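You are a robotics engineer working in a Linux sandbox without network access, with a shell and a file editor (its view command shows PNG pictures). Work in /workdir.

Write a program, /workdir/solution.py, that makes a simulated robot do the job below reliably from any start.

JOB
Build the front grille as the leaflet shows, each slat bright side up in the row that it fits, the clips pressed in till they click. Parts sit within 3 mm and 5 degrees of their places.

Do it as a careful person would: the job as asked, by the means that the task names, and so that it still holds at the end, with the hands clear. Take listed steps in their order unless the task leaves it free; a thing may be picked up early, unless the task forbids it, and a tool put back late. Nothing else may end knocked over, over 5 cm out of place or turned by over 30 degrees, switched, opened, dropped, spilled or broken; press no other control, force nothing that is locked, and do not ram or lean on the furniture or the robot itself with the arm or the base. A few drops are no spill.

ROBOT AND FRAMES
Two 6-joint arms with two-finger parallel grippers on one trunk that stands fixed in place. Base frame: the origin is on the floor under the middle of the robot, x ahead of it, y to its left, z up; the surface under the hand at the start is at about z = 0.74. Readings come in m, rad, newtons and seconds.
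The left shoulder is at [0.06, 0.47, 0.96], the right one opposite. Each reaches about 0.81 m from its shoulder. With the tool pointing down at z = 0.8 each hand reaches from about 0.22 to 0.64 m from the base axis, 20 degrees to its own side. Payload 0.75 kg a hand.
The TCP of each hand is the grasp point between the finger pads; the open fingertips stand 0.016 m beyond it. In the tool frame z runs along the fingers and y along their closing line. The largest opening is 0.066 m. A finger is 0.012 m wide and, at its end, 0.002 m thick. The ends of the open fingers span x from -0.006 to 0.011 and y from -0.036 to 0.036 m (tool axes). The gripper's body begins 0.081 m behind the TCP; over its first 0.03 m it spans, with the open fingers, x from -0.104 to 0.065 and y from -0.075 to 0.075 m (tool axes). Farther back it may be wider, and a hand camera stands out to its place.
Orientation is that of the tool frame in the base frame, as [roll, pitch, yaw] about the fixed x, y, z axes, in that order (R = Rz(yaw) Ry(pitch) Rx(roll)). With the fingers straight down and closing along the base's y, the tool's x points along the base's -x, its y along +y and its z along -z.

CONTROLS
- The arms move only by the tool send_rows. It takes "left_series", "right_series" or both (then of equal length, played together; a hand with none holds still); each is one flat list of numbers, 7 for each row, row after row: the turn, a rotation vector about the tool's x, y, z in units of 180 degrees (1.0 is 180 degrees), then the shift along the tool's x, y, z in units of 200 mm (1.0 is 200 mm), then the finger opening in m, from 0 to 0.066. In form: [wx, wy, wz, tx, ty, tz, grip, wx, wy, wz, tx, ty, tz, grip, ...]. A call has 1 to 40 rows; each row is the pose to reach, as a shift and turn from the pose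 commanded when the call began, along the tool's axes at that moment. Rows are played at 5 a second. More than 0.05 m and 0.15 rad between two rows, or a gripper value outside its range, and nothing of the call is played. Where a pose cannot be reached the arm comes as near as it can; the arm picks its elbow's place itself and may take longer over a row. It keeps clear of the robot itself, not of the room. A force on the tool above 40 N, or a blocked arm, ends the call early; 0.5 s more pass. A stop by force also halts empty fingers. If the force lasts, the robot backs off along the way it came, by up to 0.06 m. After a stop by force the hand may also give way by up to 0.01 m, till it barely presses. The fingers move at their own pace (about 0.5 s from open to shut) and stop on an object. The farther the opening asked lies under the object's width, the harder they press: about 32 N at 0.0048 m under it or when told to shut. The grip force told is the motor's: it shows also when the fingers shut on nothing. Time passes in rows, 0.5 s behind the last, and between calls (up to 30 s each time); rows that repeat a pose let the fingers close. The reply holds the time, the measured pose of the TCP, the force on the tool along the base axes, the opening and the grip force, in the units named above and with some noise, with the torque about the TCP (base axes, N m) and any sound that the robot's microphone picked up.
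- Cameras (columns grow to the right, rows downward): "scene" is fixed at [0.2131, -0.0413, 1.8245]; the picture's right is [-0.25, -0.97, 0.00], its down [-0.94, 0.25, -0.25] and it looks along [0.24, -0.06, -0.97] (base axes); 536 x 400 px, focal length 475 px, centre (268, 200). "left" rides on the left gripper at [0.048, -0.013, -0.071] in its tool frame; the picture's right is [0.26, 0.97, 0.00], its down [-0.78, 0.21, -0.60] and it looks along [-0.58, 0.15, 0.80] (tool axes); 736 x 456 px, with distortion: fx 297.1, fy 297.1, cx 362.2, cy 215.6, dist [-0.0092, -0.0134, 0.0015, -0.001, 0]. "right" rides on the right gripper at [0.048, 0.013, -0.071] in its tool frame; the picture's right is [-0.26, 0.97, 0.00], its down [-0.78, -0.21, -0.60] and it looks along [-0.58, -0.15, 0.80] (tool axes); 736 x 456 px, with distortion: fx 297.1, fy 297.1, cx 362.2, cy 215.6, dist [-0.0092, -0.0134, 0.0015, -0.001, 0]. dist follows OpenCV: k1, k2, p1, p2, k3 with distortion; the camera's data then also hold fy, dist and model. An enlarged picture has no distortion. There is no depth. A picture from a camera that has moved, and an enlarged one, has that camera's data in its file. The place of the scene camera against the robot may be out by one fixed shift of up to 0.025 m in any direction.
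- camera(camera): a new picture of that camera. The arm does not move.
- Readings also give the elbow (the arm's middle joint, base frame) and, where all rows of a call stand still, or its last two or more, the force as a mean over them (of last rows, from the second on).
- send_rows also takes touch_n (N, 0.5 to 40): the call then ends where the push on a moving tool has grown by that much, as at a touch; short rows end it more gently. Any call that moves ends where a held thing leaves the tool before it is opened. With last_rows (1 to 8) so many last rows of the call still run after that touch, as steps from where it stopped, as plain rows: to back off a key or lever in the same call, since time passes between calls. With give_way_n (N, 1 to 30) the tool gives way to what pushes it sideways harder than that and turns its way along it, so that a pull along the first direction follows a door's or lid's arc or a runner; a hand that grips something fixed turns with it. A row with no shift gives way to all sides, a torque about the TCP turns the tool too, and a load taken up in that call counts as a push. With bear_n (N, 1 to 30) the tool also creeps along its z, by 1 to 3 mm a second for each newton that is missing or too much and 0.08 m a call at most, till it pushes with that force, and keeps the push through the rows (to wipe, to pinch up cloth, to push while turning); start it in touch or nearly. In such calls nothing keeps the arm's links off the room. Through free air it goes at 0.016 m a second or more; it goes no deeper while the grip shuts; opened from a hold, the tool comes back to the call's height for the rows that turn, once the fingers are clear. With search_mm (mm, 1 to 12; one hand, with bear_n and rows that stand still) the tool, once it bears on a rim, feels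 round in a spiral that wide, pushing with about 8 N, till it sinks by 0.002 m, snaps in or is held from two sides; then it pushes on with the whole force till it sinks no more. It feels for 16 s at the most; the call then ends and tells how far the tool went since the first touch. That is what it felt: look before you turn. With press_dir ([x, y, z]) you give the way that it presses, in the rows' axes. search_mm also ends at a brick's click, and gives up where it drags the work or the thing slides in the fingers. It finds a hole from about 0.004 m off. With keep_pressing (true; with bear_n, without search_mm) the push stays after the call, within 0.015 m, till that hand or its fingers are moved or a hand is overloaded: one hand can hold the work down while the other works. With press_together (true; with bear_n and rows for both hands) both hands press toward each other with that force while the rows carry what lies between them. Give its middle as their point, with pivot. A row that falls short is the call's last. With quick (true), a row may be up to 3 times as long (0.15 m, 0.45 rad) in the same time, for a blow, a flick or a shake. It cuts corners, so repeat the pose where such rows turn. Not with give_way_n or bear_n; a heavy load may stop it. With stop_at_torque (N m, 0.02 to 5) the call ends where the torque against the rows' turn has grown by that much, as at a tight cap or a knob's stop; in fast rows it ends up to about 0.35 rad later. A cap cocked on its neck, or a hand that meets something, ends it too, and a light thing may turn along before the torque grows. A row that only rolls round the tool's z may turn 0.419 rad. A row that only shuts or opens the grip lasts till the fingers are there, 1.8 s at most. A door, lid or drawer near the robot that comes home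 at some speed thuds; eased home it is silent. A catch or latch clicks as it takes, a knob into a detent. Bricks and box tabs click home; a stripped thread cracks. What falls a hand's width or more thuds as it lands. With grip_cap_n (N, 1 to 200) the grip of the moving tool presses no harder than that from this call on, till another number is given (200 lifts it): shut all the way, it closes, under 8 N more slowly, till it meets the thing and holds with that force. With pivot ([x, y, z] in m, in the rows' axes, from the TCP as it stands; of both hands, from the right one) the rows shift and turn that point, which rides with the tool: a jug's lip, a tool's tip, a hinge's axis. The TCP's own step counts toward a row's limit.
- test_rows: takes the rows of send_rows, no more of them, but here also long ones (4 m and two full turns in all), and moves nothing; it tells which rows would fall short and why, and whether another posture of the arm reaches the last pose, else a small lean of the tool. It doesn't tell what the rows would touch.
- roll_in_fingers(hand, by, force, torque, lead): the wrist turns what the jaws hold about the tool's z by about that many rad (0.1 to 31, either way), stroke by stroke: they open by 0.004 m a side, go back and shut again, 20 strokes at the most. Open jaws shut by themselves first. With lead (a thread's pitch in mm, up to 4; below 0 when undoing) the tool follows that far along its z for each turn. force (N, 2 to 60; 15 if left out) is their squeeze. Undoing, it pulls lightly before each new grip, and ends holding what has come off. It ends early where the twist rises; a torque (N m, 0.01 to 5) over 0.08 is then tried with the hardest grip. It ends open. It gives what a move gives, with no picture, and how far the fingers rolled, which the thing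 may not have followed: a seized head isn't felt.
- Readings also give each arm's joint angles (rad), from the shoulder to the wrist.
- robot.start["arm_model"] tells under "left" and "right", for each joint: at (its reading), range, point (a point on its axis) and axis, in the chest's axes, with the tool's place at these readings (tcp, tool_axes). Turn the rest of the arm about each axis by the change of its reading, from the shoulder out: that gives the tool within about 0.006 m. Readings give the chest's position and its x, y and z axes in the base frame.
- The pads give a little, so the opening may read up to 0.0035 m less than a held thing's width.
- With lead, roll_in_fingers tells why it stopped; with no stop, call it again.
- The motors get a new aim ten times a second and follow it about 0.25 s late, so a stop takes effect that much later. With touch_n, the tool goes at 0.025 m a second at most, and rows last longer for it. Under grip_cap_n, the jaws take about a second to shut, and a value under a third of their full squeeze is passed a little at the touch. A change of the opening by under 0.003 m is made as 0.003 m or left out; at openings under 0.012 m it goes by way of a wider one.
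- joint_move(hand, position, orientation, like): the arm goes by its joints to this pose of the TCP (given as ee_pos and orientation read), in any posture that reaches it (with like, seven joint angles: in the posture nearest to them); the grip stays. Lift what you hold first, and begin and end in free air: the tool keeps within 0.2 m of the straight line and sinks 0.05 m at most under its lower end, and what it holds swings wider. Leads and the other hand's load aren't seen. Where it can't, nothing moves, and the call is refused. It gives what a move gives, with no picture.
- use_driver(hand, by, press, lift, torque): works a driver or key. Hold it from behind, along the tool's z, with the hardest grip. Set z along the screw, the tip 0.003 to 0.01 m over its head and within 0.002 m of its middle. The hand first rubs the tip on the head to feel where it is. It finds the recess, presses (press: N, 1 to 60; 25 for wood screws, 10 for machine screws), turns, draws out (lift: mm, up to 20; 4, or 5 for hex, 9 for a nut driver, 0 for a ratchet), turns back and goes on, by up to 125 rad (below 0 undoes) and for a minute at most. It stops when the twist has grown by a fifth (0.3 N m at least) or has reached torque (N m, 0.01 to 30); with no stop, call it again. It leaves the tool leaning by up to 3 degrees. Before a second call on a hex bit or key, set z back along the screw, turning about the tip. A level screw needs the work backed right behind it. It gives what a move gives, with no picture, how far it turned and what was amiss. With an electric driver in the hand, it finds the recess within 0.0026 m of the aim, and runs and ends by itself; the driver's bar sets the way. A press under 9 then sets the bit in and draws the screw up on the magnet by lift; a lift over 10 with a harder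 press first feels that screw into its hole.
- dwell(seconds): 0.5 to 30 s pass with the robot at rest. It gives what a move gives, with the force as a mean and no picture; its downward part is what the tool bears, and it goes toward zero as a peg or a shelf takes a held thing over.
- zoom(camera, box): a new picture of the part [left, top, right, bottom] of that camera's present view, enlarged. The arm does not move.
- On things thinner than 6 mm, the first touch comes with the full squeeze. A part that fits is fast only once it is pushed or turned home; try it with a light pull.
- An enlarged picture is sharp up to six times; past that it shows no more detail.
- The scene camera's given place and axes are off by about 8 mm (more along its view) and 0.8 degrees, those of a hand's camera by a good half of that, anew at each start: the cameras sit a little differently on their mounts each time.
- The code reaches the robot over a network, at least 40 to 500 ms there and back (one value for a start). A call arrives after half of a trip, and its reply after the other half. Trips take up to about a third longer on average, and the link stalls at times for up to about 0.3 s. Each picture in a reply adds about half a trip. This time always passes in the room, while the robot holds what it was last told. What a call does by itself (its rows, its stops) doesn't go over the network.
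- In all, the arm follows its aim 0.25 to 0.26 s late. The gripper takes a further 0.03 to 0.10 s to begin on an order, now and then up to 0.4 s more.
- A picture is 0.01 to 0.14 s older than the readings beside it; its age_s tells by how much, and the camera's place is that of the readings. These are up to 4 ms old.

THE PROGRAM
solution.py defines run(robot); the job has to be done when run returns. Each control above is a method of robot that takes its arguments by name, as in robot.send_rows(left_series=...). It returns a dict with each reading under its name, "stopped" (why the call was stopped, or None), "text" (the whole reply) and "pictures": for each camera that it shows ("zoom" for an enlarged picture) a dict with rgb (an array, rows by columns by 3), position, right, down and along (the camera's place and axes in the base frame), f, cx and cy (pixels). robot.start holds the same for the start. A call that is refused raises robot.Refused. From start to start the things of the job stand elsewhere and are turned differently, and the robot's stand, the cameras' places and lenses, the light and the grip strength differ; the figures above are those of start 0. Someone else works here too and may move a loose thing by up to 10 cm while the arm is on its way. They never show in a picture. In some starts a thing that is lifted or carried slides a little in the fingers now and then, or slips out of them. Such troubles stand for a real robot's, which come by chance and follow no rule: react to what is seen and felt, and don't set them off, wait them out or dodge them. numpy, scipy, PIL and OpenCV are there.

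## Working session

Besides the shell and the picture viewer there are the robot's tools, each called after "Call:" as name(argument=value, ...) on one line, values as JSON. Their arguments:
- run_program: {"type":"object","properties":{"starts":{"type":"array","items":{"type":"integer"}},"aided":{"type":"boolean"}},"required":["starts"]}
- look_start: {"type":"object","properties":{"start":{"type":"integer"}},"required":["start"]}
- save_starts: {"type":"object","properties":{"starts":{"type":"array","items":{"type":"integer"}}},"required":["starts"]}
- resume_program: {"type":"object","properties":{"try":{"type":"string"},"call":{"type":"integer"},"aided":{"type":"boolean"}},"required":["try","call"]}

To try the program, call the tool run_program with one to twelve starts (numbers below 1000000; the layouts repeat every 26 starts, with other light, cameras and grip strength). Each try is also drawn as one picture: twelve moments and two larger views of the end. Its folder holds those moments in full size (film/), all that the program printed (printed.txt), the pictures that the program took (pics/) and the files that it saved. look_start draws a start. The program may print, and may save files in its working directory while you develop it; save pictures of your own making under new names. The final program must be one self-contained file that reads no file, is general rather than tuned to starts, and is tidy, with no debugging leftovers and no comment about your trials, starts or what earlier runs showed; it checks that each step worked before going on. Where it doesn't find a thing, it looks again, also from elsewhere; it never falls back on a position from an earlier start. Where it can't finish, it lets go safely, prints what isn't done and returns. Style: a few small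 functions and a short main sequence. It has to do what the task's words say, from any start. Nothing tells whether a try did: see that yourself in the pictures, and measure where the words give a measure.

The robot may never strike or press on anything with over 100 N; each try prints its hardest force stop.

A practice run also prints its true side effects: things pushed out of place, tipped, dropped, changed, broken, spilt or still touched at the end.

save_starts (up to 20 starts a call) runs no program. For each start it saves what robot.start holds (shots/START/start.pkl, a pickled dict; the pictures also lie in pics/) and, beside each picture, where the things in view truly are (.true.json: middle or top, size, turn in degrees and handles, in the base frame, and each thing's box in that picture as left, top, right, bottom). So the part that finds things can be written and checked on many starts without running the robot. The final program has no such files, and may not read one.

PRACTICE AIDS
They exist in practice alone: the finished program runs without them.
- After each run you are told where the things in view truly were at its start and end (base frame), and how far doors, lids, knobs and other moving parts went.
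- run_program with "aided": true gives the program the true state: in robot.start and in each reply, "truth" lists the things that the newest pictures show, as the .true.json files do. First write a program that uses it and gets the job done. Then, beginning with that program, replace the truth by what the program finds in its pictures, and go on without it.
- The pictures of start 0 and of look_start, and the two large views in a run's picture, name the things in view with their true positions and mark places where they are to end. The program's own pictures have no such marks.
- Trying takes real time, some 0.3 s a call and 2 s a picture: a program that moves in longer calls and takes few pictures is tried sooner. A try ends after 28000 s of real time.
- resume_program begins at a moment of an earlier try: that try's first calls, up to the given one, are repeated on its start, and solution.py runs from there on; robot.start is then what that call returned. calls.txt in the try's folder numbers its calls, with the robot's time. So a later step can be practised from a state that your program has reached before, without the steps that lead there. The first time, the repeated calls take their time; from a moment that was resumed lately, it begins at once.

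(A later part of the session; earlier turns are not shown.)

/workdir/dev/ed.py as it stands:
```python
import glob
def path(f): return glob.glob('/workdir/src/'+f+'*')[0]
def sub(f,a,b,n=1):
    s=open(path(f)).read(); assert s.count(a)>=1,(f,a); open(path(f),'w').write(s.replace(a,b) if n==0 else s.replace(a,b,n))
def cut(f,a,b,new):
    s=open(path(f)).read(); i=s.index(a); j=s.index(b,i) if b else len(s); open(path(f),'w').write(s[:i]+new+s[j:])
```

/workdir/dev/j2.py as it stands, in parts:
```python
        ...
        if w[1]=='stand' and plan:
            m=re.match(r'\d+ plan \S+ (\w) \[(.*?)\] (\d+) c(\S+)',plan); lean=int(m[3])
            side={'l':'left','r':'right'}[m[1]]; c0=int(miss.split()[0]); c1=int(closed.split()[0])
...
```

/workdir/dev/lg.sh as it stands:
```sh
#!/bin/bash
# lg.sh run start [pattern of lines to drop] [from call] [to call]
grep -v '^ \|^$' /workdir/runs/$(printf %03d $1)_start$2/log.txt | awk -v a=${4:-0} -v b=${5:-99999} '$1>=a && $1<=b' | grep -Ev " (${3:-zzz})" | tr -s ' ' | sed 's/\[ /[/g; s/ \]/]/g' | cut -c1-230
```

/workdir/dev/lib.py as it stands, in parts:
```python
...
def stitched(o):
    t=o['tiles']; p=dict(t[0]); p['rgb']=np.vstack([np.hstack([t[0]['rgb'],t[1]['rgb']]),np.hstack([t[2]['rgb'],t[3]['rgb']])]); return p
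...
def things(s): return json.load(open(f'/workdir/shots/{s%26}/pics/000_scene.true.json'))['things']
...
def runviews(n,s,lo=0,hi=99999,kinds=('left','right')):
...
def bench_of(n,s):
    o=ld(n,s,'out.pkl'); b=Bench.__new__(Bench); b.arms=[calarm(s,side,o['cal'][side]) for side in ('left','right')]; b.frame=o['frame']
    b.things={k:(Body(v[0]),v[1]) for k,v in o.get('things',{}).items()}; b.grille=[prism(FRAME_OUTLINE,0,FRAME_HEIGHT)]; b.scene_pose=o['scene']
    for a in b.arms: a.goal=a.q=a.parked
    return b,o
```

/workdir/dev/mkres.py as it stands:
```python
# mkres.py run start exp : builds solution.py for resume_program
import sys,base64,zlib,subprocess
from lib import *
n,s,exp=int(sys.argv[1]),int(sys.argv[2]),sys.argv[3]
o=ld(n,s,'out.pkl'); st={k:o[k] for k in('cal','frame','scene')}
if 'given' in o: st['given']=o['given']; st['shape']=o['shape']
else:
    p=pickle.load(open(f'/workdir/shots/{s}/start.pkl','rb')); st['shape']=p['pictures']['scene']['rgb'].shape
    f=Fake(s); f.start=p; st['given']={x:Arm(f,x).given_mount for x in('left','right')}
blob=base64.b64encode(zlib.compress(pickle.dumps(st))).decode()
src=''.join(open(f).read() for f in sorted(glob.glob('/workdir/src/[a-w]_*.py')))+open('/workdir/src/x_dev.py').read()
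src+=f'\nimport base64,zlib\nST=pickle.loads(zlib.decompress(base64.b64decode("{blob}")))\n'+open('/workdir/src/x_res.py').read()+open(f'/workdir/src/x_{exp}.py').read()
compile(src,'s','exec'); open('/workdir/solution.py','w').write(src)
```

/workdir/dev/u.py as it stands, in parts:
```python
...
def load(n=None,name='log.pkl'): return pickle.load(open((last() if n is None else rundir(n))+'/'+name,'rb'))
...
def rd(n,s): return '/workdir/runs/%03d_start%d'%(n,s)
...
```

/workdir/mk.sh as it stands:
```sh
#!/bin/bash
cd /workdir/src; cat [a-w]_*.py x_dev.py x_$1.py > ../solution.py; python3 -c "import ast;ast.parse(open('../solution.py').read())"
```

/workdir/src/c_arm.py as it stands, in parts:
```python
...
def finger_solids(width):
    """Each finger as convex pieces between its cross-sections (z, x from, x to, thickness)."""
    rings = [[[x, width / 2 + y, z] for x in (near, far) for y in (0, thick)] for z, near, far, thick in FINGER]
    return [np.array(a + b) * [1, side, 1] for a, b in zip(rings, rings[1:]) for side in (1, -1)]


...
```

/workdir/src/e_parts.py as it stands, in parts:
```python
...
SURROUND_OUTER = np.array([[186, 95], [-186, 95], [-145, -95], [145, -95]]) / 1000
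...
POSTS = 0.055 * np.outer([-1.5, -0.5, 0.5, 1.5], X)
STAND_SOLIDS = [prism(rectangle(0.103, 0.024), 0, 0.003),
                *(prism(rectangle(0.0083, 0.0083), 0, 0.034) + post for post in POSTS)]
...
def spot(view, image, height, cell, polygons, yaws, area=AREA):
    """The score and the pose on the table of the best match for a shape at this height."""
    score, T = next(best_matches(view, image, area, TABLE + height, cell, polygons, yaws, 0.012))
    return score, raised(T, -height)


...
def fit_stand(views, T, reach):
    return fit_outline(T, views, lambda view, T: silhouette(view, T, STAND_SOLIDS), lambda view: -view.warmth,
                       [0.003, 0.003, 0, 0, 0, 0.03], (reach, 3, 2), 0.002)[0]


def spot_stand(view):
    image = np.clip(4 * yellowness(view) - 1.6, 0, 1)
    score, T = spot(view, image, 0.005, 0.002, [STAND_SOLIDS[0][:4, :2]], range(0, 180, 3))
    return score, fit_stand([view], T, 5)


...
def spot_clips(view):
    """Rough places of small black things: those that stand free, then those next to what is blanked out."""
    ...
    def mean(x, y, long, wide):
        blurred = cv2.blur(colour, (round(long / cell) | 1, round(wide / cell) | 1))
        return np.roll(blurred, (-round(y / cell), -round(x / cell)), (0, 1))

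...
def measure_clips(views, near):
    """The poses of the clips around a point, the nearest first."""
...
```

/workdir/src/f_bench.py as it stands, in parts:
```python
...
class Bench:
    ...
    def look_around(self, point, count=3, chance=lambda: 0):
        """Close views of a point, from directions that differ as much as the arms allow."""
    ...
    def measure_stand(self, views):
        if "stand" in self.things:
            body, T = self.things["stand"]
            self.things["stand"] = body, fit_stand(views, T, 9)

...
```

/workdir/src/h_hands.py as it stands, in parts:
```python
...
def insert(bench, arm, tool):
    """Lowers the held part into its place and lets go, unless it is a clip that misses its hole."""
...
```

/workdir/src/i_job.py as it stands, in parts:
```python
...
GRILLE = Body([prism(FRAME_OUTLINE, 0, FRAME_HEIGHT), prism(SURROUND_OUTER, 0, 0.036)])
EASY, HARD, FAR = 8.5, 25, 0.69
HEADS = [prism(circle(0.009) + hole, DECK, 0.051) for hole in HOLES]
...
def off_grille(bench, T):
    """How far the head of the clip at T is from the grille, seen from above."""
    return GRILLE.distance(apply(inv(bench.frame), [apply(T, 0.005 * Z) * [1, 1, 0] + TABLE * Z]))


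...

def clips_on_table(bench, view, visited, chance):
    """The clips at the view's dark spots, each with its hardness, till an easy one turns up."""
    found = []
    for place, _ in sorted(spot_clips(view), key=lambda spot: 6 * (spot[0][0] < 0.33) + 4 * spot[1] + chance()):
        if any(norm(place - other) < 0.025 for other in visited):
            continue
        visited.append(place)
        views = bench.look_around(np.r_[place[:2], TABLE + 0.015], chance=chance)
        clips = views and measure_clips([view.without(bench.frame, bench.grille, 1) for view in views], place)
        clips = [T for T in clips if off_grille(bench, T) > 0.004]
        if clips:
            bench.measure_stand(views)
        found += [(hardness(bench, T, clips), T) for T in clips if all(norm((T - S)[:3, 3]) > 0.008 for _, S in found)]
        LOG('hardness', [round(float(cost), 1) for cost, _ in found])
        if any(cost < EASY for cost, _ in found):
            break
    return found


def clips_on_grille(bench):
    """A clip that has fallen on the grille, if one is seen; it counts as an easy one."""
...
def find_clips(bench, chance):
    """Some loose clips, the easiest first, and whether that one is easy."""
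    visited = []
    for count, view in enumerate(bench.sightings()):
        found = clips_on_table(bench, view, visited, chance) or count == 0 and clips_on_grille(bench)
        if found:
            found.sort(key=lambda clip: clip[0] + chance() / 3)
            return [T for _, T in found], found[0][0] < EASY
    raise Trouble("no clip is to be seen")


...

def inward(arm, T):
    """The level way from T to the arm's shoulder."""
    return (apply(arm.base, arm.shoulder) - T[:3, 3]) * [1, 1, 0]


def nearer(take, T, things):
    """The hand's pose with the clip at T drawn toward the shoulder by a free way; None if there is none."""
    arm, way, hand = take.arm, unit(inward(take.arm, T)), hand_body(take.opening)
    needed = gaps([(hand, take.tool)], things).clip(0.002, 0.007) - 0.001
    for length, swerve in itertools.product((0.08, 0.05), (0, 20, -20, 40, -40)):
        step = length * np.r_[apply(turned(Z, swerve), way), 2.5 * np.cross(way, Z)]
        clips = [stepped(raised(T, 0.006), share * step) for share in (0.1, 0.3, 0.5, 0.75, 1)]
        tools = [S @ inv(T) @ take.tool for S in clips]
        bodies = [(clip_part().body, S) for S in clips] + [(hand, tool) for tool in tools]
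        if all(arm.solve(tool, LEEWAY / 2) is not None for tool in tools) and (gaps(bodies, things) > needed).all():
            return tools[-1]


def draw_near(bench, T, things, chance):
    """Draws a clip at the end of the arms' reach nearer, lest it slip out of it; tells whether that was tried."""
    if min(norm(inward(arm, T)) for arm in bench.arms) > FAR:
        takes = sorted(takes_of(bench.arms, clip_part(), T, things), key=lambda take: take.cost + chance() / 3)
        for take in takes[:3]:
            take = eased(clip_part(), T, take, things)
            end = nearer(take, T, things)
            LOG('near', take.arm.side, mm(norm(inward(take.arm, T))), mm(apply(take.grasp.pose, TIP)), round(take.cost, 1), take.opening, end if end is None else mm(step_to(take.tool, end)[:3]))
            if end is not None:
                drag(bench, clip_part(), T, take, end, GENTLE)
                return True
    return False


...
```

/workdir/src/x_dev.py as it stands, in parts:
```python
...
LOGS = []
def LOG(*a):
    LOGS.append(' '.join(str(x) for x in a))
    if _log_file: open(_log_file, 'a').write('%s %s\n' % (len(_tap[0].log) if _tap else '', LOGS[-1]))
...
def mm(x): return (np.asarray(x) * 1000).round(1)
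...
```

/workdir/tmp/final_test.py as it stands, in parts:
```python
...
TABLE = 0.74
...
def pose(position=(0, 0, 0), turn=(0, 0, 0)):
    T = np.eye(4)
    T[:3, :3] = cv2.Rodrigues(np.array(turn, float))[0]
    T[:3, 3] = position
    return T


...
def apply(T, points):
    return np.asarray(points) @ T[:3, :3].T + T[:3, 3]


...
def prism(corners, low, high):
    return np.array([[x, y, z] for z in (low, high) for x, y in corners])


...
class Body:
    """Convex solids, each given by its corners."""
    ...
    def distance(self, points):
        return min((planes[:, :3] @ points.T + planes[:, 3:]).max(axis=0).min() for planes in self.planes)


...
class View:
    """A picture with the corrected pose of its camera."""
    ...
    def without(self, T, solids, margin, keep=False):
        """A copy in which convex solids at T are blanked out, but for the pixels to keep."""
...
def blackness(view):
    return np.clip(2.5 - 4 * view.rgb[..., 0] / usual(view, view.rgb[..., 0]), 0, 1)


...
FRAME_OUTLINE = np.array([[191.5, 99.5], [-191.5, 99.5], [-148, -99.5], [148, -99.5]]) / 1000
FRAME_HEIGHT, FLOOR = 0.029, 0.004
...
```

View /workdir/tmp/m.png

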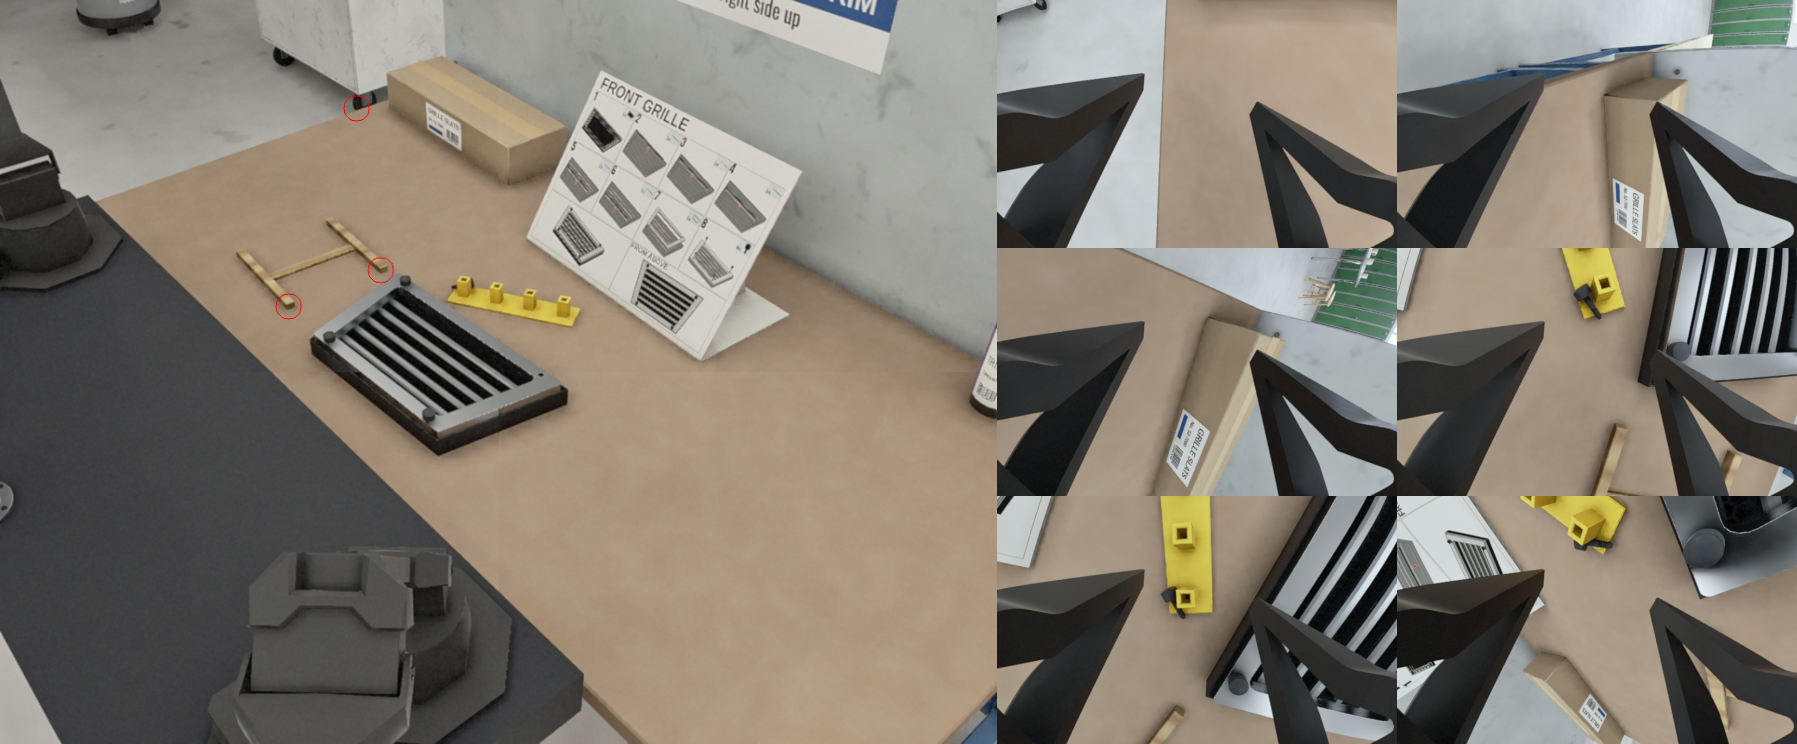

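```bash
cd /workdir && python3 - <<'E'
import sys; sys.path.insert(0,'dev')
from ed import sub
sub('i','EASY, HARD, FAR = 8.5, 25, 0.69','EASY, HARD, FAR, REACH = 8.5, 25, 0.69, 0.765')
sub('i','''def clips_on_table(bench, view, visited, chance):
    """The clips at the view's dark spots, each with its hardness, till an easy one turns up."""
    found = []
    for place, _ in sorted(spot_clips(view), key=lambda spot: 6 * (spot[0][0] < 0.33) + 4 * spot[1] + chance()):
        if any(norm(place - other) < 0.025 for other in visited):
            continue
''','''def inward(arm, T):
    """The level way from T to the arm's shoulder."""
    return (apply(arm.base, arm.shoulder) - T[:3, 3]) * [1, 1, 0]


def farness(bench, T):
    return min(norm(inward(arm, T)) for arm in bench.arms)


def clips_at(bench, places, visited, chance):
    """The clips around these places, each with its hardness, till an easy one turns up."""
    found = []
    for place in places:
        if farness(bench, pose(place)) > REACH or any(norm(place - other) < 0.025 for other in visited):
            continue
''')
sub('i','''        found = clips_on_table(bench, view, visited, chance) or count == 0 and clips_on_grille(bench)
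''','''        spots = sorted(spot_clips(view), key=lambda spot: 6 * (spot[0][0] < 0.33) + 4 * spot[1] + chance())
        found = clips_at(bench, [place for place, _ in spots], visited, chance)
        if count == 0 and not found:
            posts = apply(bench.things["stand"][1], POSTS) if "stand" in bench.things else []
            found = clips_at(bench, posts, [], chance) or clips_on_grille(bench)
''')
sub('i','''def inward(arm, T):
    """The level way from T to the arm's shoulder."""
    return (apply(arm.base, arm.shoulder) - T[:3, 3]) * [1, 1, 0]


def nearer(''','def nearer(')
sub('i','if min(norm(inward(arm, T)) for arm in bench.arms) > FAR:','if farness(bench, T) > FAR:')
E
sed -n '/^def off_grille/,/^def stand_hold/p' src/i_job.py; cd dev; python3 mkres.py 77 3009 last
```

```text
def off_grille(bench, T):
    """How far the head of the clip at T is from the grille, seen from above."""
    return GRILLE.distance(apply(inv(bench.frame), [apply(T, 0.005 * Z) * [1, 1, 0] + TABLE * Z]))


def around_clip(bench, T, clips):
    fallen = off_grille(bench, T) < 0.001
    return [(OPEN_GRILLE if fallen else GRILLE, bench.frame)] + [(clip_part().body, S) for S in clips if S is not T]


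def on_stand(bench, T):
    return "stand" in bench.things and gap(clip_part().body, T, *bench.things["stand"]) < 0.006


def hardness(bench, T, clips, shift=0 * Z):
    """The cost of the easiest take of the clip at T, were the stand shifted with what is on it."""
    things = [(body, pose(shift * (name == "stand")) @ S) for name, (body, S) in bench.things.items()]
    things += around_clip(bench, T, clips)
    takes = takes_of(bench.arms, clip_part(), pose(shift * on_stand(bench, T)) @ T, things)
    return min((take.cost for take in takes), default=40)


def inward(arm, T):
    """The level way from T to the arm's shoulder."""
    return (apply(arm.base, arm.shoulder) - T[:3, 3]) * [1, 1, 0]


def farness(bench, T):
    return min(norm(inward(arm, T)) for arm in bench.arms)


def clips_at(bench, places, visited, chance):
    """The clips around these places, each with its hardness, till an easy one turns up."""
    found = []
    for place in places:
        if farness(bench, pose(place)) > REACH or any(norm(place - other) < 0.025 for other in visited):
            continue
        visited.append(place)
        views = bench.look_around(np.r_[place[:2], TABLE + 0.015], chance=chance)
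        clips = views and measure_clips([view.without(bench.frame, bench.grille, 1) for view in views], place)
        clips = [T for T in clips if off_grille(bench, T) > 0.004]
        if clips:
            bench.measure_stand(views)
        found += [(hardness(bench, T, clips), T) for T in clips if all(norm((T - S)[:3, 3]) > 0.008 for _, S in found)]
        LOG('hardness', [round(float(cost), 1) for cost, _ in found])
        if any(cost < EASY for cost, _ in found):
            break
    return found


def clips_on_grille(bench):
    """A clip that has fallen on the grille, if one is seen; it counts as an easy one."""
    def masked(views, T=bench.frame, solids=HEADS):
        return [view.without(T, solids, 3) for view in views]

    wide = masked([bench.scene] + bench.look_across(bench.frame, 0.27, WIDE_GAZES))
    for _ in range(3):
        score, place = max((spot_fallen_clip(view, bench.frame) for view in wide), key=lambda spot: spot[0])
        LOG('blot', round(score, 2), mm(apply(inv(bench.frame), place)[:2]))
        near = pose(place, yaw_of(bench.frame) * Z)
        close = masked(bench.look_across(near, 0.19, GAP_GAZES)) if score > 0.5 else []
        T = measure_fallen_clip(close, place) if close else None
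        if T is not None:
            return [(0, T)]
        wide = masked(wide, near, [box([-0.015] * 3, [0.015] * 3)])
    return []


def find_clips(bench, chance):
    """Some loose clips, the easiest first, and whether that one is easy."""
    visited = []
    for count, view in enumerate(bench.sightings()):
        spots = sorted(spot_clips(view), key=lambda spot: 6 * (spot[0][0] < 0.33) + 4 * spot[1] + chance())
        found = clips_at(bench, [place for place, _ in spots], visited, chance)
        if count == 0 and not found:
            posts = apply(bench.things["stand"][1], POSTS) if "stand" in bench.things else []
            found = clips_at(bench, posts, [], chance) or clips_on_grille(bench)
        if found:
            found.sort(key=lambda clip: clip[0] + chance() / 3)
            return [T for _, T in found], found[0][0] < EASY
    raise Trouble("no clip is to be seen")


def stand_hold(bench, shift):
```

Call:
resume_program(try="077_start3009", call=870)

```text
start 3009: the program ran to its end; ended at 3163 s after 496 calls; force stops 0; side effects: none; picture: runs/084_start3009/film.png
truly, at the start (base frame, m): grille frame middle [0.395, -0.036, 0.755], turned -88.0 degrees; shortest grille slat middle [0.416, 0.271, 0.76], turned -4.0 degrees; short grille slat middle [0.425, 0.391, 0.76], turned -4.0 degrees; medium grille slat middle [0.413, 0.231, 0.76], turned -4.0 degrees; long grille slat middle [0.419, 0.311, 0.76], turned -4.0 degrees; longest grille slat middle [0.422, 0.351, 0.76], turned -4.0 degrees; grille surround middle [0.454, -0.472, 0.747], turned -135.0 degrees; push clip middle [0.579, 0.095, 0.752], turned 100.0 degrees; push clip middle [0.589, 0.031, 0.766], turned -69.0 degrees; push clip middle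 [0.609, -0.02, 0.766], turned -69.0 degrees; push clip middle [0.629, -0.071, 0.766], turned -69.0 degrees; slat rest middle [0.419, 0.311, 0.746], turned -4.0 degrees; clip stand middle [0.599, 0.006, 0.757], turned -69.0 degrees
truly, at the end (base frame, m): grille frame middle [0.397, -0.04, 0.755], turned -87.0 degrees; shortest grille slat middle [0.343, -0.042, 0.756], turned -87.0 degrees; short grille slat middle [0.37, -0.041, 0.756], turned -87.0 degrees; medium grille slat middle [0.396, -0.04, 0.756], turned -87.0 degrees; long grille slat middle [0.423, -0.038, 0.756], turned 93.0 degrees; longest grille slat middle [0.45, -0.038, 0.756], turned 93.0 degrees; grille surround middle [0.397, -0.04, 0.772], turned -87.0 degrees; push clip middle [0.488, -0.188, 0.771], turned 24.0 degrees; push clip middle [0.475, 0.115, 0.771], turned -76.0 degrees; push clip middle [0.317, -0.158, 0.771], turned 131.0 degrees; push clip middle [0.307, 0.07, 0.771], turned -41.0 degrees
Setback: no clip is to be seen
True
```

```bash
cd /workdir; dev/lg.sh 84 3009 'settle|SEATED|surround|hint|things|grip' | cut -c1-150
```

```text
19 head [1.0]
24 head [0.42]
29 head [0.43]
34 head [0.45]
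34 ===== clip 4 0
48 around l [0.29 0. 0.96] 1.2 1.13; l [-0.25 -0.15 0.96] 1.2 1.39; l [0. 0.5 0.87] 1.9 1.51;
57 clip 0.74 0.45 [484.8 143.5 25.4] [0.04 -0.1 -0.99]
57 hardness []
57 around l [0.29 0. 0.96] 1.2 1.43; l [-0.25 -0.15 0.96] 1.2 1.79; l [0. 0.5 0.87] 1.9 2.06;
66 hardness []
66 around r [-0.25 -0.15 0.96] 1.2 1.04; r [-0.33 -0.58 0.74] 2.5 1.31; l [-0.25 0.43 0.87] 3.5 0.58;
78 hardness []
78 around r [-0.25 -0.15 0.96] 1.2 0.96; l [-0.25 0.43 0.87] 1.9 1.11; r [-0.33 -0.58 0.74] 2.5 1.27;
91 hardness []
91 around l [0. 0.29 0.96] 1.2 0.91; l [-0.5 0. 0.87] 1.9 1.23; r [-0. -0.29 0.96] 1.7 0.92;
104 hardness []
104 around l [0. 0.29 0.96] 1.2 1.09; l [-0.15 -0.25 0.96] 1.7 0.98; l [-0.67 0. 0.74] 2.5 1.51;
115 hardness []
123 blot 0.85 [139.2 1.]
132 fallen 0.12 [415.7 -216.3 10.7] [0.97 0.09 -0.22]
132 blot 0.78 [-144.4 26.]
143 fallen 0.06 [393.2 88.4 26.1] [0.96 0.28 -0.09]
143 blot 0.83 [-138.1 -23.]
152 fallen 0.06 [372.1 111.5 11.6] [-0.94 -0.29 -0.17]
165 around l [0. 0.29 0.96] 1.2 1.09; l [-0.15 -0.25 0.96] 1.7 1.01; l [-0.67 0. 0.74] 2.5 1.53;
174 clip 0.6 0.25 [570.1 75. 10.7] [0.8 -0.57 0.2]
174 hardness []
174 around l [0.29 0. 0.96] 1.2 1.52; l [-0.25 -0.15 0.96] 1.2 2.02; l [0. 0.5 0.87] 1.9 2.13;
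183 hardness []
183 around l [0.29 0. 0.96] 1.2 1.55; l [-0.25 -0.15 0.96] 1.2 2.08; l [0. 0.5 0.87] 1.9 2.09;
192 hardness []
192 around l [0.29 0. 0.96] 1.2 1.48; l [-0.25 -0.15 0.96] 1.2 1.96; l [0. 0.5 0.87] 1.9 2.15;
201 hardness []
206 around l [0.29 0. 0.96] 1.2 1.26; l [-0.25 -0.15 0.96] 1.2 1.56; l [0. 0.5 0.87] 1.9 1.52;
217 hardness []
220 around l [0.29 0. 0.96] 1.2 1.41; l [-0.25 -0.15 0.96] 1.2 1.85; l [0. 0.5 0.87] 1.9 1.99;
229 hardness []
237 around l [0.29 0. 0.96] 1.2 1.57; l [-0.25 -0.15 0.96] 1.2 2.13; l [0. 0.5 0.87] 1.9 2.03;
246 hardness []
262 TROUBLE no clip is to be seen 
275 head [1.02]
275 ===== clip 4 1
287 around l [0.25 0.15 0.96] 1.2 1.20; l [-0.25 -0.15 0.96] 1.2 1.06; l [-0.25 0.43 0.87] 2.1 1.61;
296 clip 0.73 0.41 [487.3 141.5 7.4] [0.01 -0.13 -0.99]
296 clip 0.71 0.43 [471.7 137.6 6.7] [-0.95 -0.18 0.26]
296 clip 0.64 0.18 [453. 141. 18.8] [-0.98 -0.1 0.17]
296 hardness []
296 around l [0.29 0. 0.96] 1.2 2.03; l [-0.29 0. 0.96] 1.2 2.27; l [0. 0.5 0.87] 1.9 2.25;
305 hardness []
305 around r [-0.25 -0.15 0.96] 1.3 1.04; r [-0.33 -0.58 0.74] 3.0 0.92; l [-0.25 0.43 0.87] 3.7 0.58;
317 hardness []
317 around r [-0.25 -0.15 0.96] 1.6 0.96; l [-0.25 0.43 0.87] 2.0 1.11; l [-0.67 0. 0.74] 4.0 0.68;
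331 hardness []
331 around l [0. 0.29 0.96] 1.3 0.91; l [-0.5 0. 0.87] 2.3 1.23; r [-0. -0.5 0.87] 2.4 0.91;
344 hardness []
344 around l [-0.15 0.25 0.96] 1.3 1.37; l [-0.43 -0.25 0.87] 2.3 1.42; l [0.33 0.58 0.74] 3.3 0.87;
355 clip 0.67 0.27 [563.6 79.3 2.5] [-0.14 0.08 -0.99]
355 clip 0.62 0.21 [579. 73.6 28.1] [0. 0. 1.]
355 hardness []
363 blot 0.84 [139. 0.]
372 fallen -0.05 [379.6 -180.7 37.8] [0.99 0.08 -0.08]
372 blot 0.74 [-144.2 25.]
383 fallen 0.06 [393.3 86. 31.4] [0.95 0.31 -0.1]
383 blot 0.82 [-138.8 -24.]
392 fallen 0.04 [361.5 110.4 17.] [-0.99 -0.15 -0.01]
405 around l [-0.29 0. 0.96] 1.3 1.17; l [0.25 0.15 0.96] 2.1 0.82; l [0. 0.67 0.74] 2.5 1.23;
414 clip 0.92 0.57 [577. 69.2 13.2] [0.76 -0.6 0.25]
414 clip 0.65 0.1 [521.7 113.4 36.5] [0. 0. 1.]
414 clip 0.65 0.21 [567.7 73.5 13.6] [-0.15 0.02 -0.99]
414 hardness [8.4]
414 plan 31.5 l [0. 2.5 -9.] 90 c23.4 0.05; r [0. 0. 0.5] 11 c0.0 None; r [0. 0. 0.5] 11 c0.2 0.026;
423 miss [1.9 -1. 0.8] 1.2
425 closed left 36.5 38.0 [1. 0.8 -0.9 -1.3 -3.1 5.7]
427 stand 0.0
430 held 0.72 0.4 [1.4 -0.3] 28 [0. -2.2]
430 plan 8.2 l [0.4 4.4 -9.] 90 c0.0 None; r [0. 0. 0.5] 11 c0.0 None; r [0. 0. 0.5] 11 c0.2 0.026;
440 miss [-1.3 0.2 -0.3] 0.8
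442 closed right 16.5 17.0 [-0.9 1.3 -1.3 4.9 -0.2 0.1]
448 held 0.76 0.66 [-1.2 2.4] 0 [1.6 1.4]
448 plan 0.2 r [-2.2 -0. 1.1] 12 c0.0 None; r [-2.2 -0. 1.1] 12 c0.2 0.026;
468 low -2.8 -0.2,1.4,1.2 -0.2,0.6,1.6 0.1,0.9,1.6 -0.2,0.5,1.4 -0.5,0.8,1.9 0.1,0.1,1.4 0.0,0.2,1.2 0.2,-0.3,0.3 0.1,-0.0,0.5 -0.2,0.1,1.1 -0.1,0.3,1
482 head [0.44]
493 press 22.0 [1. 0.3 -1.6] [-4.7, -5.2, 26.0] [-2.9 0.] [0. 0. -1.] 1
```

```bash
cd /workdir && cat src/b_view.py; cat dev/n8.py | head -40
```

```text
# ---------------------------------------------------------------- pictures

AREA = np.array([[0.2, -0.8], [0.8, 0.8]])


def camera_pose(picture):
    u, _, v = np.linalg.svd(np.c_[picture["right"], picture["down"], picture["along"]])
    T = pose(picture["position"])
    T[:3, :3] = u @ v
    return T


class View:
    """A picture with the corrected pose of its camera."""

    def __init__(self, picture, T):
        self.T, self.f = T, picture["f"]
        self.centre = np.array([picture["cx"], picture["cy"]]) - 0.5
        self.dist = picture.get("dist", np.zeros(5))
        self.rgb = cv2.GaussianBlur(picture["rgb"].astype(np.float32), (0, 0), 0.6)
        self.light = self.rgb.mean(axis=2)
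        self.warmth = self.rgb[..., 0] - self.rgb[..., 2]

    def project(self, points):
        x, y, z = np.moveaxis(apply(inv(self.T), points), -1, 0)
        z = np.maximum(z, 1e-6)
        x, y = x / z, y / z
        k1, k2, p1, p2, _ = self.dist
        r2 = np.minimum(x * x + y * y, 3)
        k = 1 + k1 * r2 + k2 * r2 * r2
        bent = [x * k + 2 * p1 * x * y + p2 * (r2 + 2 * x * x),
                y * k + 2 * p2 * x * y + p1 * (r2 + 2 * y * y)]
        return np.stack(bent, axis=-1) * self.f + self.centre

    def sample(self, image, pixels):
        """The image at a two-dimensional array of pixels; NaN outside the picture."""
        pixels = np.clip(pixels, -9, 9999).astype(np.float32)
        return cv2.remap(image, pixels, None, cv2.INTER_LINEAR, borderValue=(np.nan,) * 3)

    def without(self, T, solids, margin, keep=False):
        """A copy in which convex solids at T are blanked out, but for the pixels to keep."""
        mask = np.zeros(self.light.shape, np.uint8)
        for corners in solids:
            points = apply(T, along(*silhouette(self, T, [corners]), 0.002)[0])
            pixels = self.project(points[apply(inv(self.T), points)[:, 2] > 0.004])
            if len(pixels):
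                cv2.fillConvexPoly(mask, cv2.convexHull(np.int32(pixels)), 1)
        mask = cv2.dilate(mask, np.ones((2 * margin + 1,) * 2)) > keep
        view = copy.copy(self)
        view.rgb = np.where(mask[..., None], np.float32(np.nan), self.rgb)
        view.light, view.warmth = view.rgb.mean(axis=2), view.rgb[..., 0] - view.rgb[..., 2]
        return view


def changes(view, earlier):
    """The pixels in which two pictures of a fixed camera differ."""
    ratio = cv2.GaussianBlur(np.log((view.light + 15) / (earlier.light + 15)), (0, 0), 1.5)
    return cv2.dilate(np.uint8(abs(ratio - np.median(ratio)) > 0.2), np.ones((3, 3)))


def usual(view, image):
    """The image's value on the bare table."""
    top = view.sample(np.dstack([image, view.warmth / (view.light + 20)]), view.project(grid(*AREA, TABLE, 0.005)))
    return np.median(top[..., 0][top[..., 1] > 0.12])


def greyness(view):
    """One on metal, paper and black plastic; zero on the table."""
    return np.nan_to_num(np.clip(1.5 - 2 * view.warmth / usual(view, view.warmth), 0, 1))


def blackness(view):
    return np.clip(2.5 - 4 * view.rgb[..., 0] / usual(view, view.rgb[..., 0]), 0, 1)


def duskiness(view):
    """One on a clip's shade, which is lighter than the honeycomb and darker than the slats."""
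    shade = view.rgb[..., 0] / usual(view, view.rgb[..., 0])
    return np.minimum(shade / 0.04 - 0.75, 3 - shade / 0.15).clip(0, 1)


def yellowness(view):
    return np.nan_to_num(view.warmth / (view.rgb[..., 0] + 20))


def narrow(view, image, width):
    """The image without the things in it that are wider than width."""
    radius = int(width / 2 * view.f / (view.T[2, 3] - TABLE) * abs(view.T[2, 2]))
    return cv2.morphologyEx(image, cv2.MORPH_TOPHAT, np.ones((2 * radius + 1,) * 2))


def grid(low, high, height, cell):
    xs, ys = np.meshgrid(np.arange(low[0], high[0], cell), np.arange(low[1], high[1], cell))
    return np.dstack([xs, ys, np.full(xs.shape, height)])


def silhouette(view, T, solids):
    """The outlines of convex solids as segments that have the outside on their left."""
    starts, ends = [], []
    for corners in solids:
        seen = apply(inv(view.T) @ T, corners)
        flat = (seen[:, :2] / np.maximum(seen[:, 2:], 0.005)).astype(np.float32)
        hull = cv2.convexHull(flat, returnPoints=False).ravel()
        starts += list(corners[hull])
        ends += list(corners[np.roll(hull, -1)])
    return starts, ends


def find_edges(view, image, points, ways, reach):
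    """Where the image rises most steeply outward, near each point of an outline."""
    pixels = view.project(points)
    ahead = unit(view.project(points + 1e-4 * ways) - pixels + 1e-9)
    outward = ahead[:, ::-1] * [1, -1]
    offsets = np.arange(-reach - 1, reach + 1.1, 0.5)
    lines = pixels[:, None] + offsets[:, None] * outward[:, None]
    profile = sum(view.sample(image, lines + k * ahead[:, None]) for k in (-1, 0, 1)) / 3
    rise = np.nan_to_num(profile[:, 4:] - profile[:, :-4])
    peak = np.clip(rise.argmax(axis=1), 1, rise.shape[1] - 2)
    before, best, after = (rise[np.arange(len(peak)), peak + k] for k in (-1, 0, 1))
    fine = np.clip(0.25 * (after - before) / np.maximum(2 * best - before - after, 1e-6), -0.5, 0.5)
    return pixels + (offsets[peak + 2] + fine)[:, None] * outward, outward, best


def fit_outline(T, views, outline, image_of, spread, reaches, spacing=0.004):
    """Refines the pose T until outline(view, T) lies on the edges in the pictures.

    spread is the uncertainty of T in its own axes. Returns the pose and the share of the
    visible outline that is borne out.
    """
    step, spread = np.zeros(6), np.asarray(spread, float) + 1e-9
    images = [image_of(view) for view in views]

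    def at(step):
        return T @ pose(step[:3] * spread[:3], step[3:] * spread[3:])

    def misses(step):
        return np.concatenate([((view.project(apply(at(step), points)) - found) * outward).sum(axis=1)
                               for view, points, found, outward in matches])

    for reach in reaches:
        matches, visible, now = [], 0, at(step)
        for view, image in zip(views, images):
            points, ways = along(*outline(view, now), spacing)
            seen = np.isfinite(view.sample(image, view.project(apply(now, points))[None])[0])
            found, outward, rise = find_edges(view, image, apply(now, points), ways @ now[:3, :3].T, reach)
            good = seen & (rise > max(4, 0.35 * np.percentile(rise, 90)))
            matches.append((view, points[good], found[good], outward[good]))
            visible += seen.sum()
        step = least_squares(lambda s: np.r_[misses(s), s], step, loss="cauchy",
                             f_scale=max(0.7, reach / 5)).x
    return at(step), (np.abs(misses(step)) < 1.2).sum() / max(visible, 12)


def shows(view, T, solids):
    """Whether the view leaves little doubt against grey solids being at T."""
    tops = [corners[corners[:, 2] > corners[:, 2].mean()] for corners in apply(T, solids)]
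    spots = np.vstack([top + (top.mean(axis=0) - top) * share for top in tops for share in (0.3, 0.45, 0.6, 0.75, 0.9)])
    grey = view.sample(cv2.dilate(greyness(view), np.ones((5, 5))) + 0 * view.light, view.project(spots)[None])
    return (grey < 0.5).sum() <= 0.3 * np.isfinite(grey).sum()


def best_matches(view, image, area, height, cell, polygons, yaws, margin):
    """The flat poses at which a shape stands out from its surroundings, with scores, best first."""
    def stamp(canvas, T, corner):
        corners = [np.int32(16 * (p @ T[:2, :2].T + T[:2, 3] - corner) / cell) for p in polygons]
        for polygon in corners:
            cv2.fillPoly(canvas, [polygon], 1, shift=4)
        return canvas, cv2.dilate(canvas, np.ones((2 * round(margin / cell) + 1,) * 2))

    top = np.nan_to_num(view.sample(image, view.project(grid(*area, height, cell))))
    radius = int((max(norm(p, axis=1).max() for p in polygons) + margin) / cell) + 2
    best, best_yaw = np.full(top.shape, -1.0), np.zeros(top.shape)
    for yaw in yaws:
        shape, wider = stamp(np.zeros((2 * radius + 1,) * 2, np.uint8), turned(Z, yaw), -radius * cell)
        kernel = shape / shape.sum() - (wider - shape) / (wider - shape).sum()
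        score = cv2.filter2D(top, -1, kernel, borderType=cv2.BORDER_CONSTANT)
        best_yaw[score > best], best = yaw, np.maximum(best, score)
    while True:
        row, column = np.unravel_index(best.argmax(), best.shape)
        T = pose([*(area[0] + cell * np.array([column, row])), height]) @ turned(Z, best_yaw[row, column])
        yield best[row, column], T
        best[stamp(np.zeros(top.shape, np.uint8), T, area[0])[1] > 0] = best[row, column] = -1
from lib import *
import re,multiprocessing as mp
from scipy.ndimage import maximum_filter1d
def measure2(views, near):
    def black(points, radius):
        shades, seen = [], 0
        for view in views:
            size, pixels = 1 + int(2 * radius * view.f / norm(view.T[:3, 3] - near)), view.project(points)
            shades.append(view.sample(cv2.blur(np.nan_to_num(blackness(view), nan=0.8), (size, size)), pixels))
            seen += np.isfinite(view.sample(view.light, pixels))
        shades = np.nan_to_num(shades)
        return (shades.min(axis=0) + shades.mean(axis=0)) / 2 * (seen >= 2)
    def fit(guess, outline, tilt):
        spread = [0.003, 0.003, 0.003, tilt, tilt, 0]
        return fit_outline(guess @ pose(-0.005 * Z), views, outline, lambda v: 80*np.log(redness(v)+15), spread, (8, 4, 3, 3), 0.0015)
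    spots = spots_around(near, 0.045, np.arange(0.006, 0.044, 0.002))
    scores, clips = black(spots, 0.007), []
    while scores.max() > 0.6:
        head = spots.reshape(-1, 3)[scores.argmax()]
        if head[2] > TABLE + 0.028:
            opts=[fit(pose(head), lambda view, T: silhouette(view, T, CLIP_SOLIDS[:1]), 0)]; pk=[]
        else:
            lying = [pose(head) @ turned(Z, yaw) @ turned(Y, 80) for yaw in range(0, 360, 5)]
            shanks = np.array([apply(T, np.outer(np.linspace(-0.029, -0.009, 9), Z)) for T in lying])
            sh=black(shanks, 0.002).mean(axis=1)
            pk=[k for k in np.argsort(-sh) if sh[k]==maximum_filter1d(sh,5,mode='wrap')[k]][:3]
            opts=[fit(pose(head) @ DOWN, clip_edges, 0.03)]+[fit(lying[k], clip_edges, 0.15) for k in pk]
            pk=[(k*5,round(float(sh[k]),2)) for k in pk]
        clips.append((scores.max(),head,opts,pk))
        scores[norm(spots[..., :2] - head[:2], axis=-1) < 0.016] = 0
    return clips
def job(a):
    n,s=a; out=[]
    try:
        b,o=bench_of(n,s)
    except Exception as e: return []
    L=[l for l in open(rd(n,s)+'/log.txt')]
    allv=runviews(n,s,380)[0]
    seen=set()
    for l in L:
```

```bash
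cd /workdir && python3 - <<'E'
import sys; sys.path.insert(0,'dev')
from ed import sub
sub('e','''def measure_clips(views, near):
    """The poses of the clips around a point, the nearest first."""''','''def measure_clips(views, near, top=0.044):
    """The poses of the clips around a point whose heads are no higher than top, the nearest first."""''')
sub('e','np.arange(0.006, 0.044, 0.002))','np.arange(0.006, top, 0.002))')
E
cd dev; cat > j4.py <<'E'
from lib import *
import re,multiprocessing as mp
def job(a):
    n,s=a; out=[]
    try: b,o=bench_of(n,s)
    except Exception as e: return []
    L=[re.sub(' +',' ',l) for l in open(rd(n,s)+'/log.txt')]
    allv=runviews(n,s,380 if n<78 else 0,kinds=('left','right','scene'))[0]; b.grille=[prism(FRAME_OUTLINE,0,FRAME_HEIGHT),prism(SURROUND_OUTER,0,0.04),*HEADS]
    last=None
    for i,l in enumerate(L):
        if ' things ' in l[:14] and int(l.split()[0])>(380 if n<78 else 0): sc=int(l.split()[0])
        if ' around ' in l[:14] and l.count(';')==3:
            c=int(l.split()[0]); vs=[v for v in allv if v.call>c and v.side!='scene'][:3]
            if last!=sc:
                P=[v.pic for v in allv if v.side=='scene' and v.call<=sc][-4:]; score,S0=spot_stand(View(stitched({'tiles':P}),o['scene'])); last=sc
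            ways=np.array([w.split() for w in re.findall(r'\[(.*?)\]',l)],float)
            place=np.mean([v.T[:3,3] for v in vs],0)-0.17*ways.mean(0)
            if score<0.15 or Body(STAND_SOLIDS).distance(apply(inv(S0),[place]))>0.05: continue
            vs=[v.without(v.tool,finger_solids(v.width),5) for v in vs]
            S=fit_stand(vs,S0,9); vs=[v.without(b.frame,b.grille,1) for v in vs]
            LOGS.clear(); old=[T for T in measure_clips(vs,place) if off_grille(b,T)>0.004]; lo=list(LOGS)
            mv=[v.without(S,STAND_SOLIDS[1:],1,blackness(v)>0.5) for v in vs]
            LOGS.clear(); new=[T for T in measure_clips(mv,place,0.017) if off_grille(b,T)>0.004]
            out.append((n,s,c,old,new,lo,list(LOGS)))
    return out
R=[(int(d.split('/')[-1][:3]),int(d.split('start')[1])) for p in ('069','070','077','084') for d in glob.glob(f'/workdir/runs/{p}_*')]
with mp.Pool(os.cpu_count()) as p: res=sum(p.map(job,R,1),[])
pickle.dump(res,open('j4.pkl','wb'))
E
nproc; time OMP_NUM_THREADS=1 timeout 570 python3 j4.py; cat > j5.py <<'E'
from lib import *
import re
res=pickle.load(open('j4.pkl','rb')); print(len(res),sum(not r[3] for r in res))
for n,s,c,old,new,lo,ln in res:
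    if not old: print(n,s,c,len(new),re.sub(' +',' ',' | '.join(x[5:] for x in ln[:2])))
D=[]
for n,s,c,old,new,lo,ln in res:
    for T in new:
        if old:
            S=min(old,key=lambda S:norm((S-T)[:3,3])); d=(mm(norm((S-T)[:3,3])),round(np.degrees(np.arccos(min(1,S[:3,2]@T[:3,2])))))
            D.append(d)
            if d[0]>2 or d[1]>8: print('diff',n,s,c,d,mm(T[:3,3]),T[:3,2].round(2),mm(S[:3,3]),S[:3,2].round(2))
print(len(D),np.median(D,0))
E
python3 j5.py
```

```text
2
real	9m30.038s
user	0m0.386s
sys	0m0.073s
Traceback (most recent call last):
  File "/workdir/dev/j5.py", line 3, in <module>
    res=pickle.load(open('j4.pkl','rb')); print(len(res),sum(not r[3] for r in res))
                    ~~~~^^^^^^^^^^^^^^^
FileNotFoundError: [Errno 2] No such file or directory: 'j4.pkl'
```

```bash
cd /workdir/dev; pkill -f j4.py; python3 - <<'E'
s=open('j4.py').read()
s=s[:s.index('R=[(int')]+'''res=[]
for a in eval(sys.argv[1]):
    t=time.time(); res+=job(a); pickle.dump(res,open('j4_%s.pkl'%sys.argv[2],'wb')); print(a,len(res),round(time.time()-t),flush=True)
'''
open('j4.py','w').write(s)
s=open('j5.py').read().replace("pickle.load(open('j4.pkl','rb'))","sum((pickle.load(open(f,'rb')) for f in glob.glob('j4_*.pkl')),[])")
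open('j5.py','w').write(s)
E
export OMP_NUM_THREADS=1 OPENBLAS_NUM_THREADS=1
timeout 400 python3 j4.py "[(84,3009),(70,1080),(77,1108),(77,1110),(77,3025),(77,145)]" a & timeout 400 python3 j4.py "[(77,3009),(77,3020),(77,1102),(77,1084),(77,1106),(77,3059)]" b; wait; python3 j5.py
```

```text
(84, 3009) 10 11
10 9
84 3009 66 0 
84 3009 78 0 
84 3009 91 0 
84 3009 104 1 0.87 0.74 [577.2 68.8 13.2] [ 0.77 -0.6 0.22] | 0.67 0.31 [564.2 73.6 10.6] [-0.93 0.22 -0.28]
84 3009 165 1 0.89 0.65 [577.1 69. 13.3] [ 0.77 -0.6 0.23] | 0.66 0.32 [564.4 74.7 9.5] [-0.91 0.24 -0.34]
84 3009 305 0 
84 3009 317 0 
84 3009 331 0 
84 3009 344 1 0.89 0.59 [577.5 69. 13.6] [ 0.76 -0.59 0.26] | 0.84 0.25 [566.4 63.4 24.3] [ 0.05 0.22 -0.97]
diff 84 3009 405 (np.float64(2.8), 8) [576.6  67.6 750.9] [ 0.72 -0.67  0.15] [577.   69.3 753.2] [ 0.76 -0.6   0.25]
2 [1.45 4.  ]
```

```bash
cd /workdir/dev; pkill -f j4.py; free -m; cat /sys/fs/cgroup/memory.max 2>/dev/null; export OMP_NUM_THREADS=1 OPENBLAS_NUM_THREADS=1; timeout 100 python3 -X faulthandler -c "
import faulthandler,sys,resource; faulthandler.dump_traceback_later(70,exit=True)
sys.argv=['j4','[(77,3009)]','b']; exec(open('j4.py').read()); print(resource.getrusage(0).ru_maxrss/1e3)"
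```

```text
               total        used        free      shared  buff/cache   available
Mem:            3984         319        3730          13         117        3665
Swap:              0           0           0
(77, 3009) 10 23
2199.776
```

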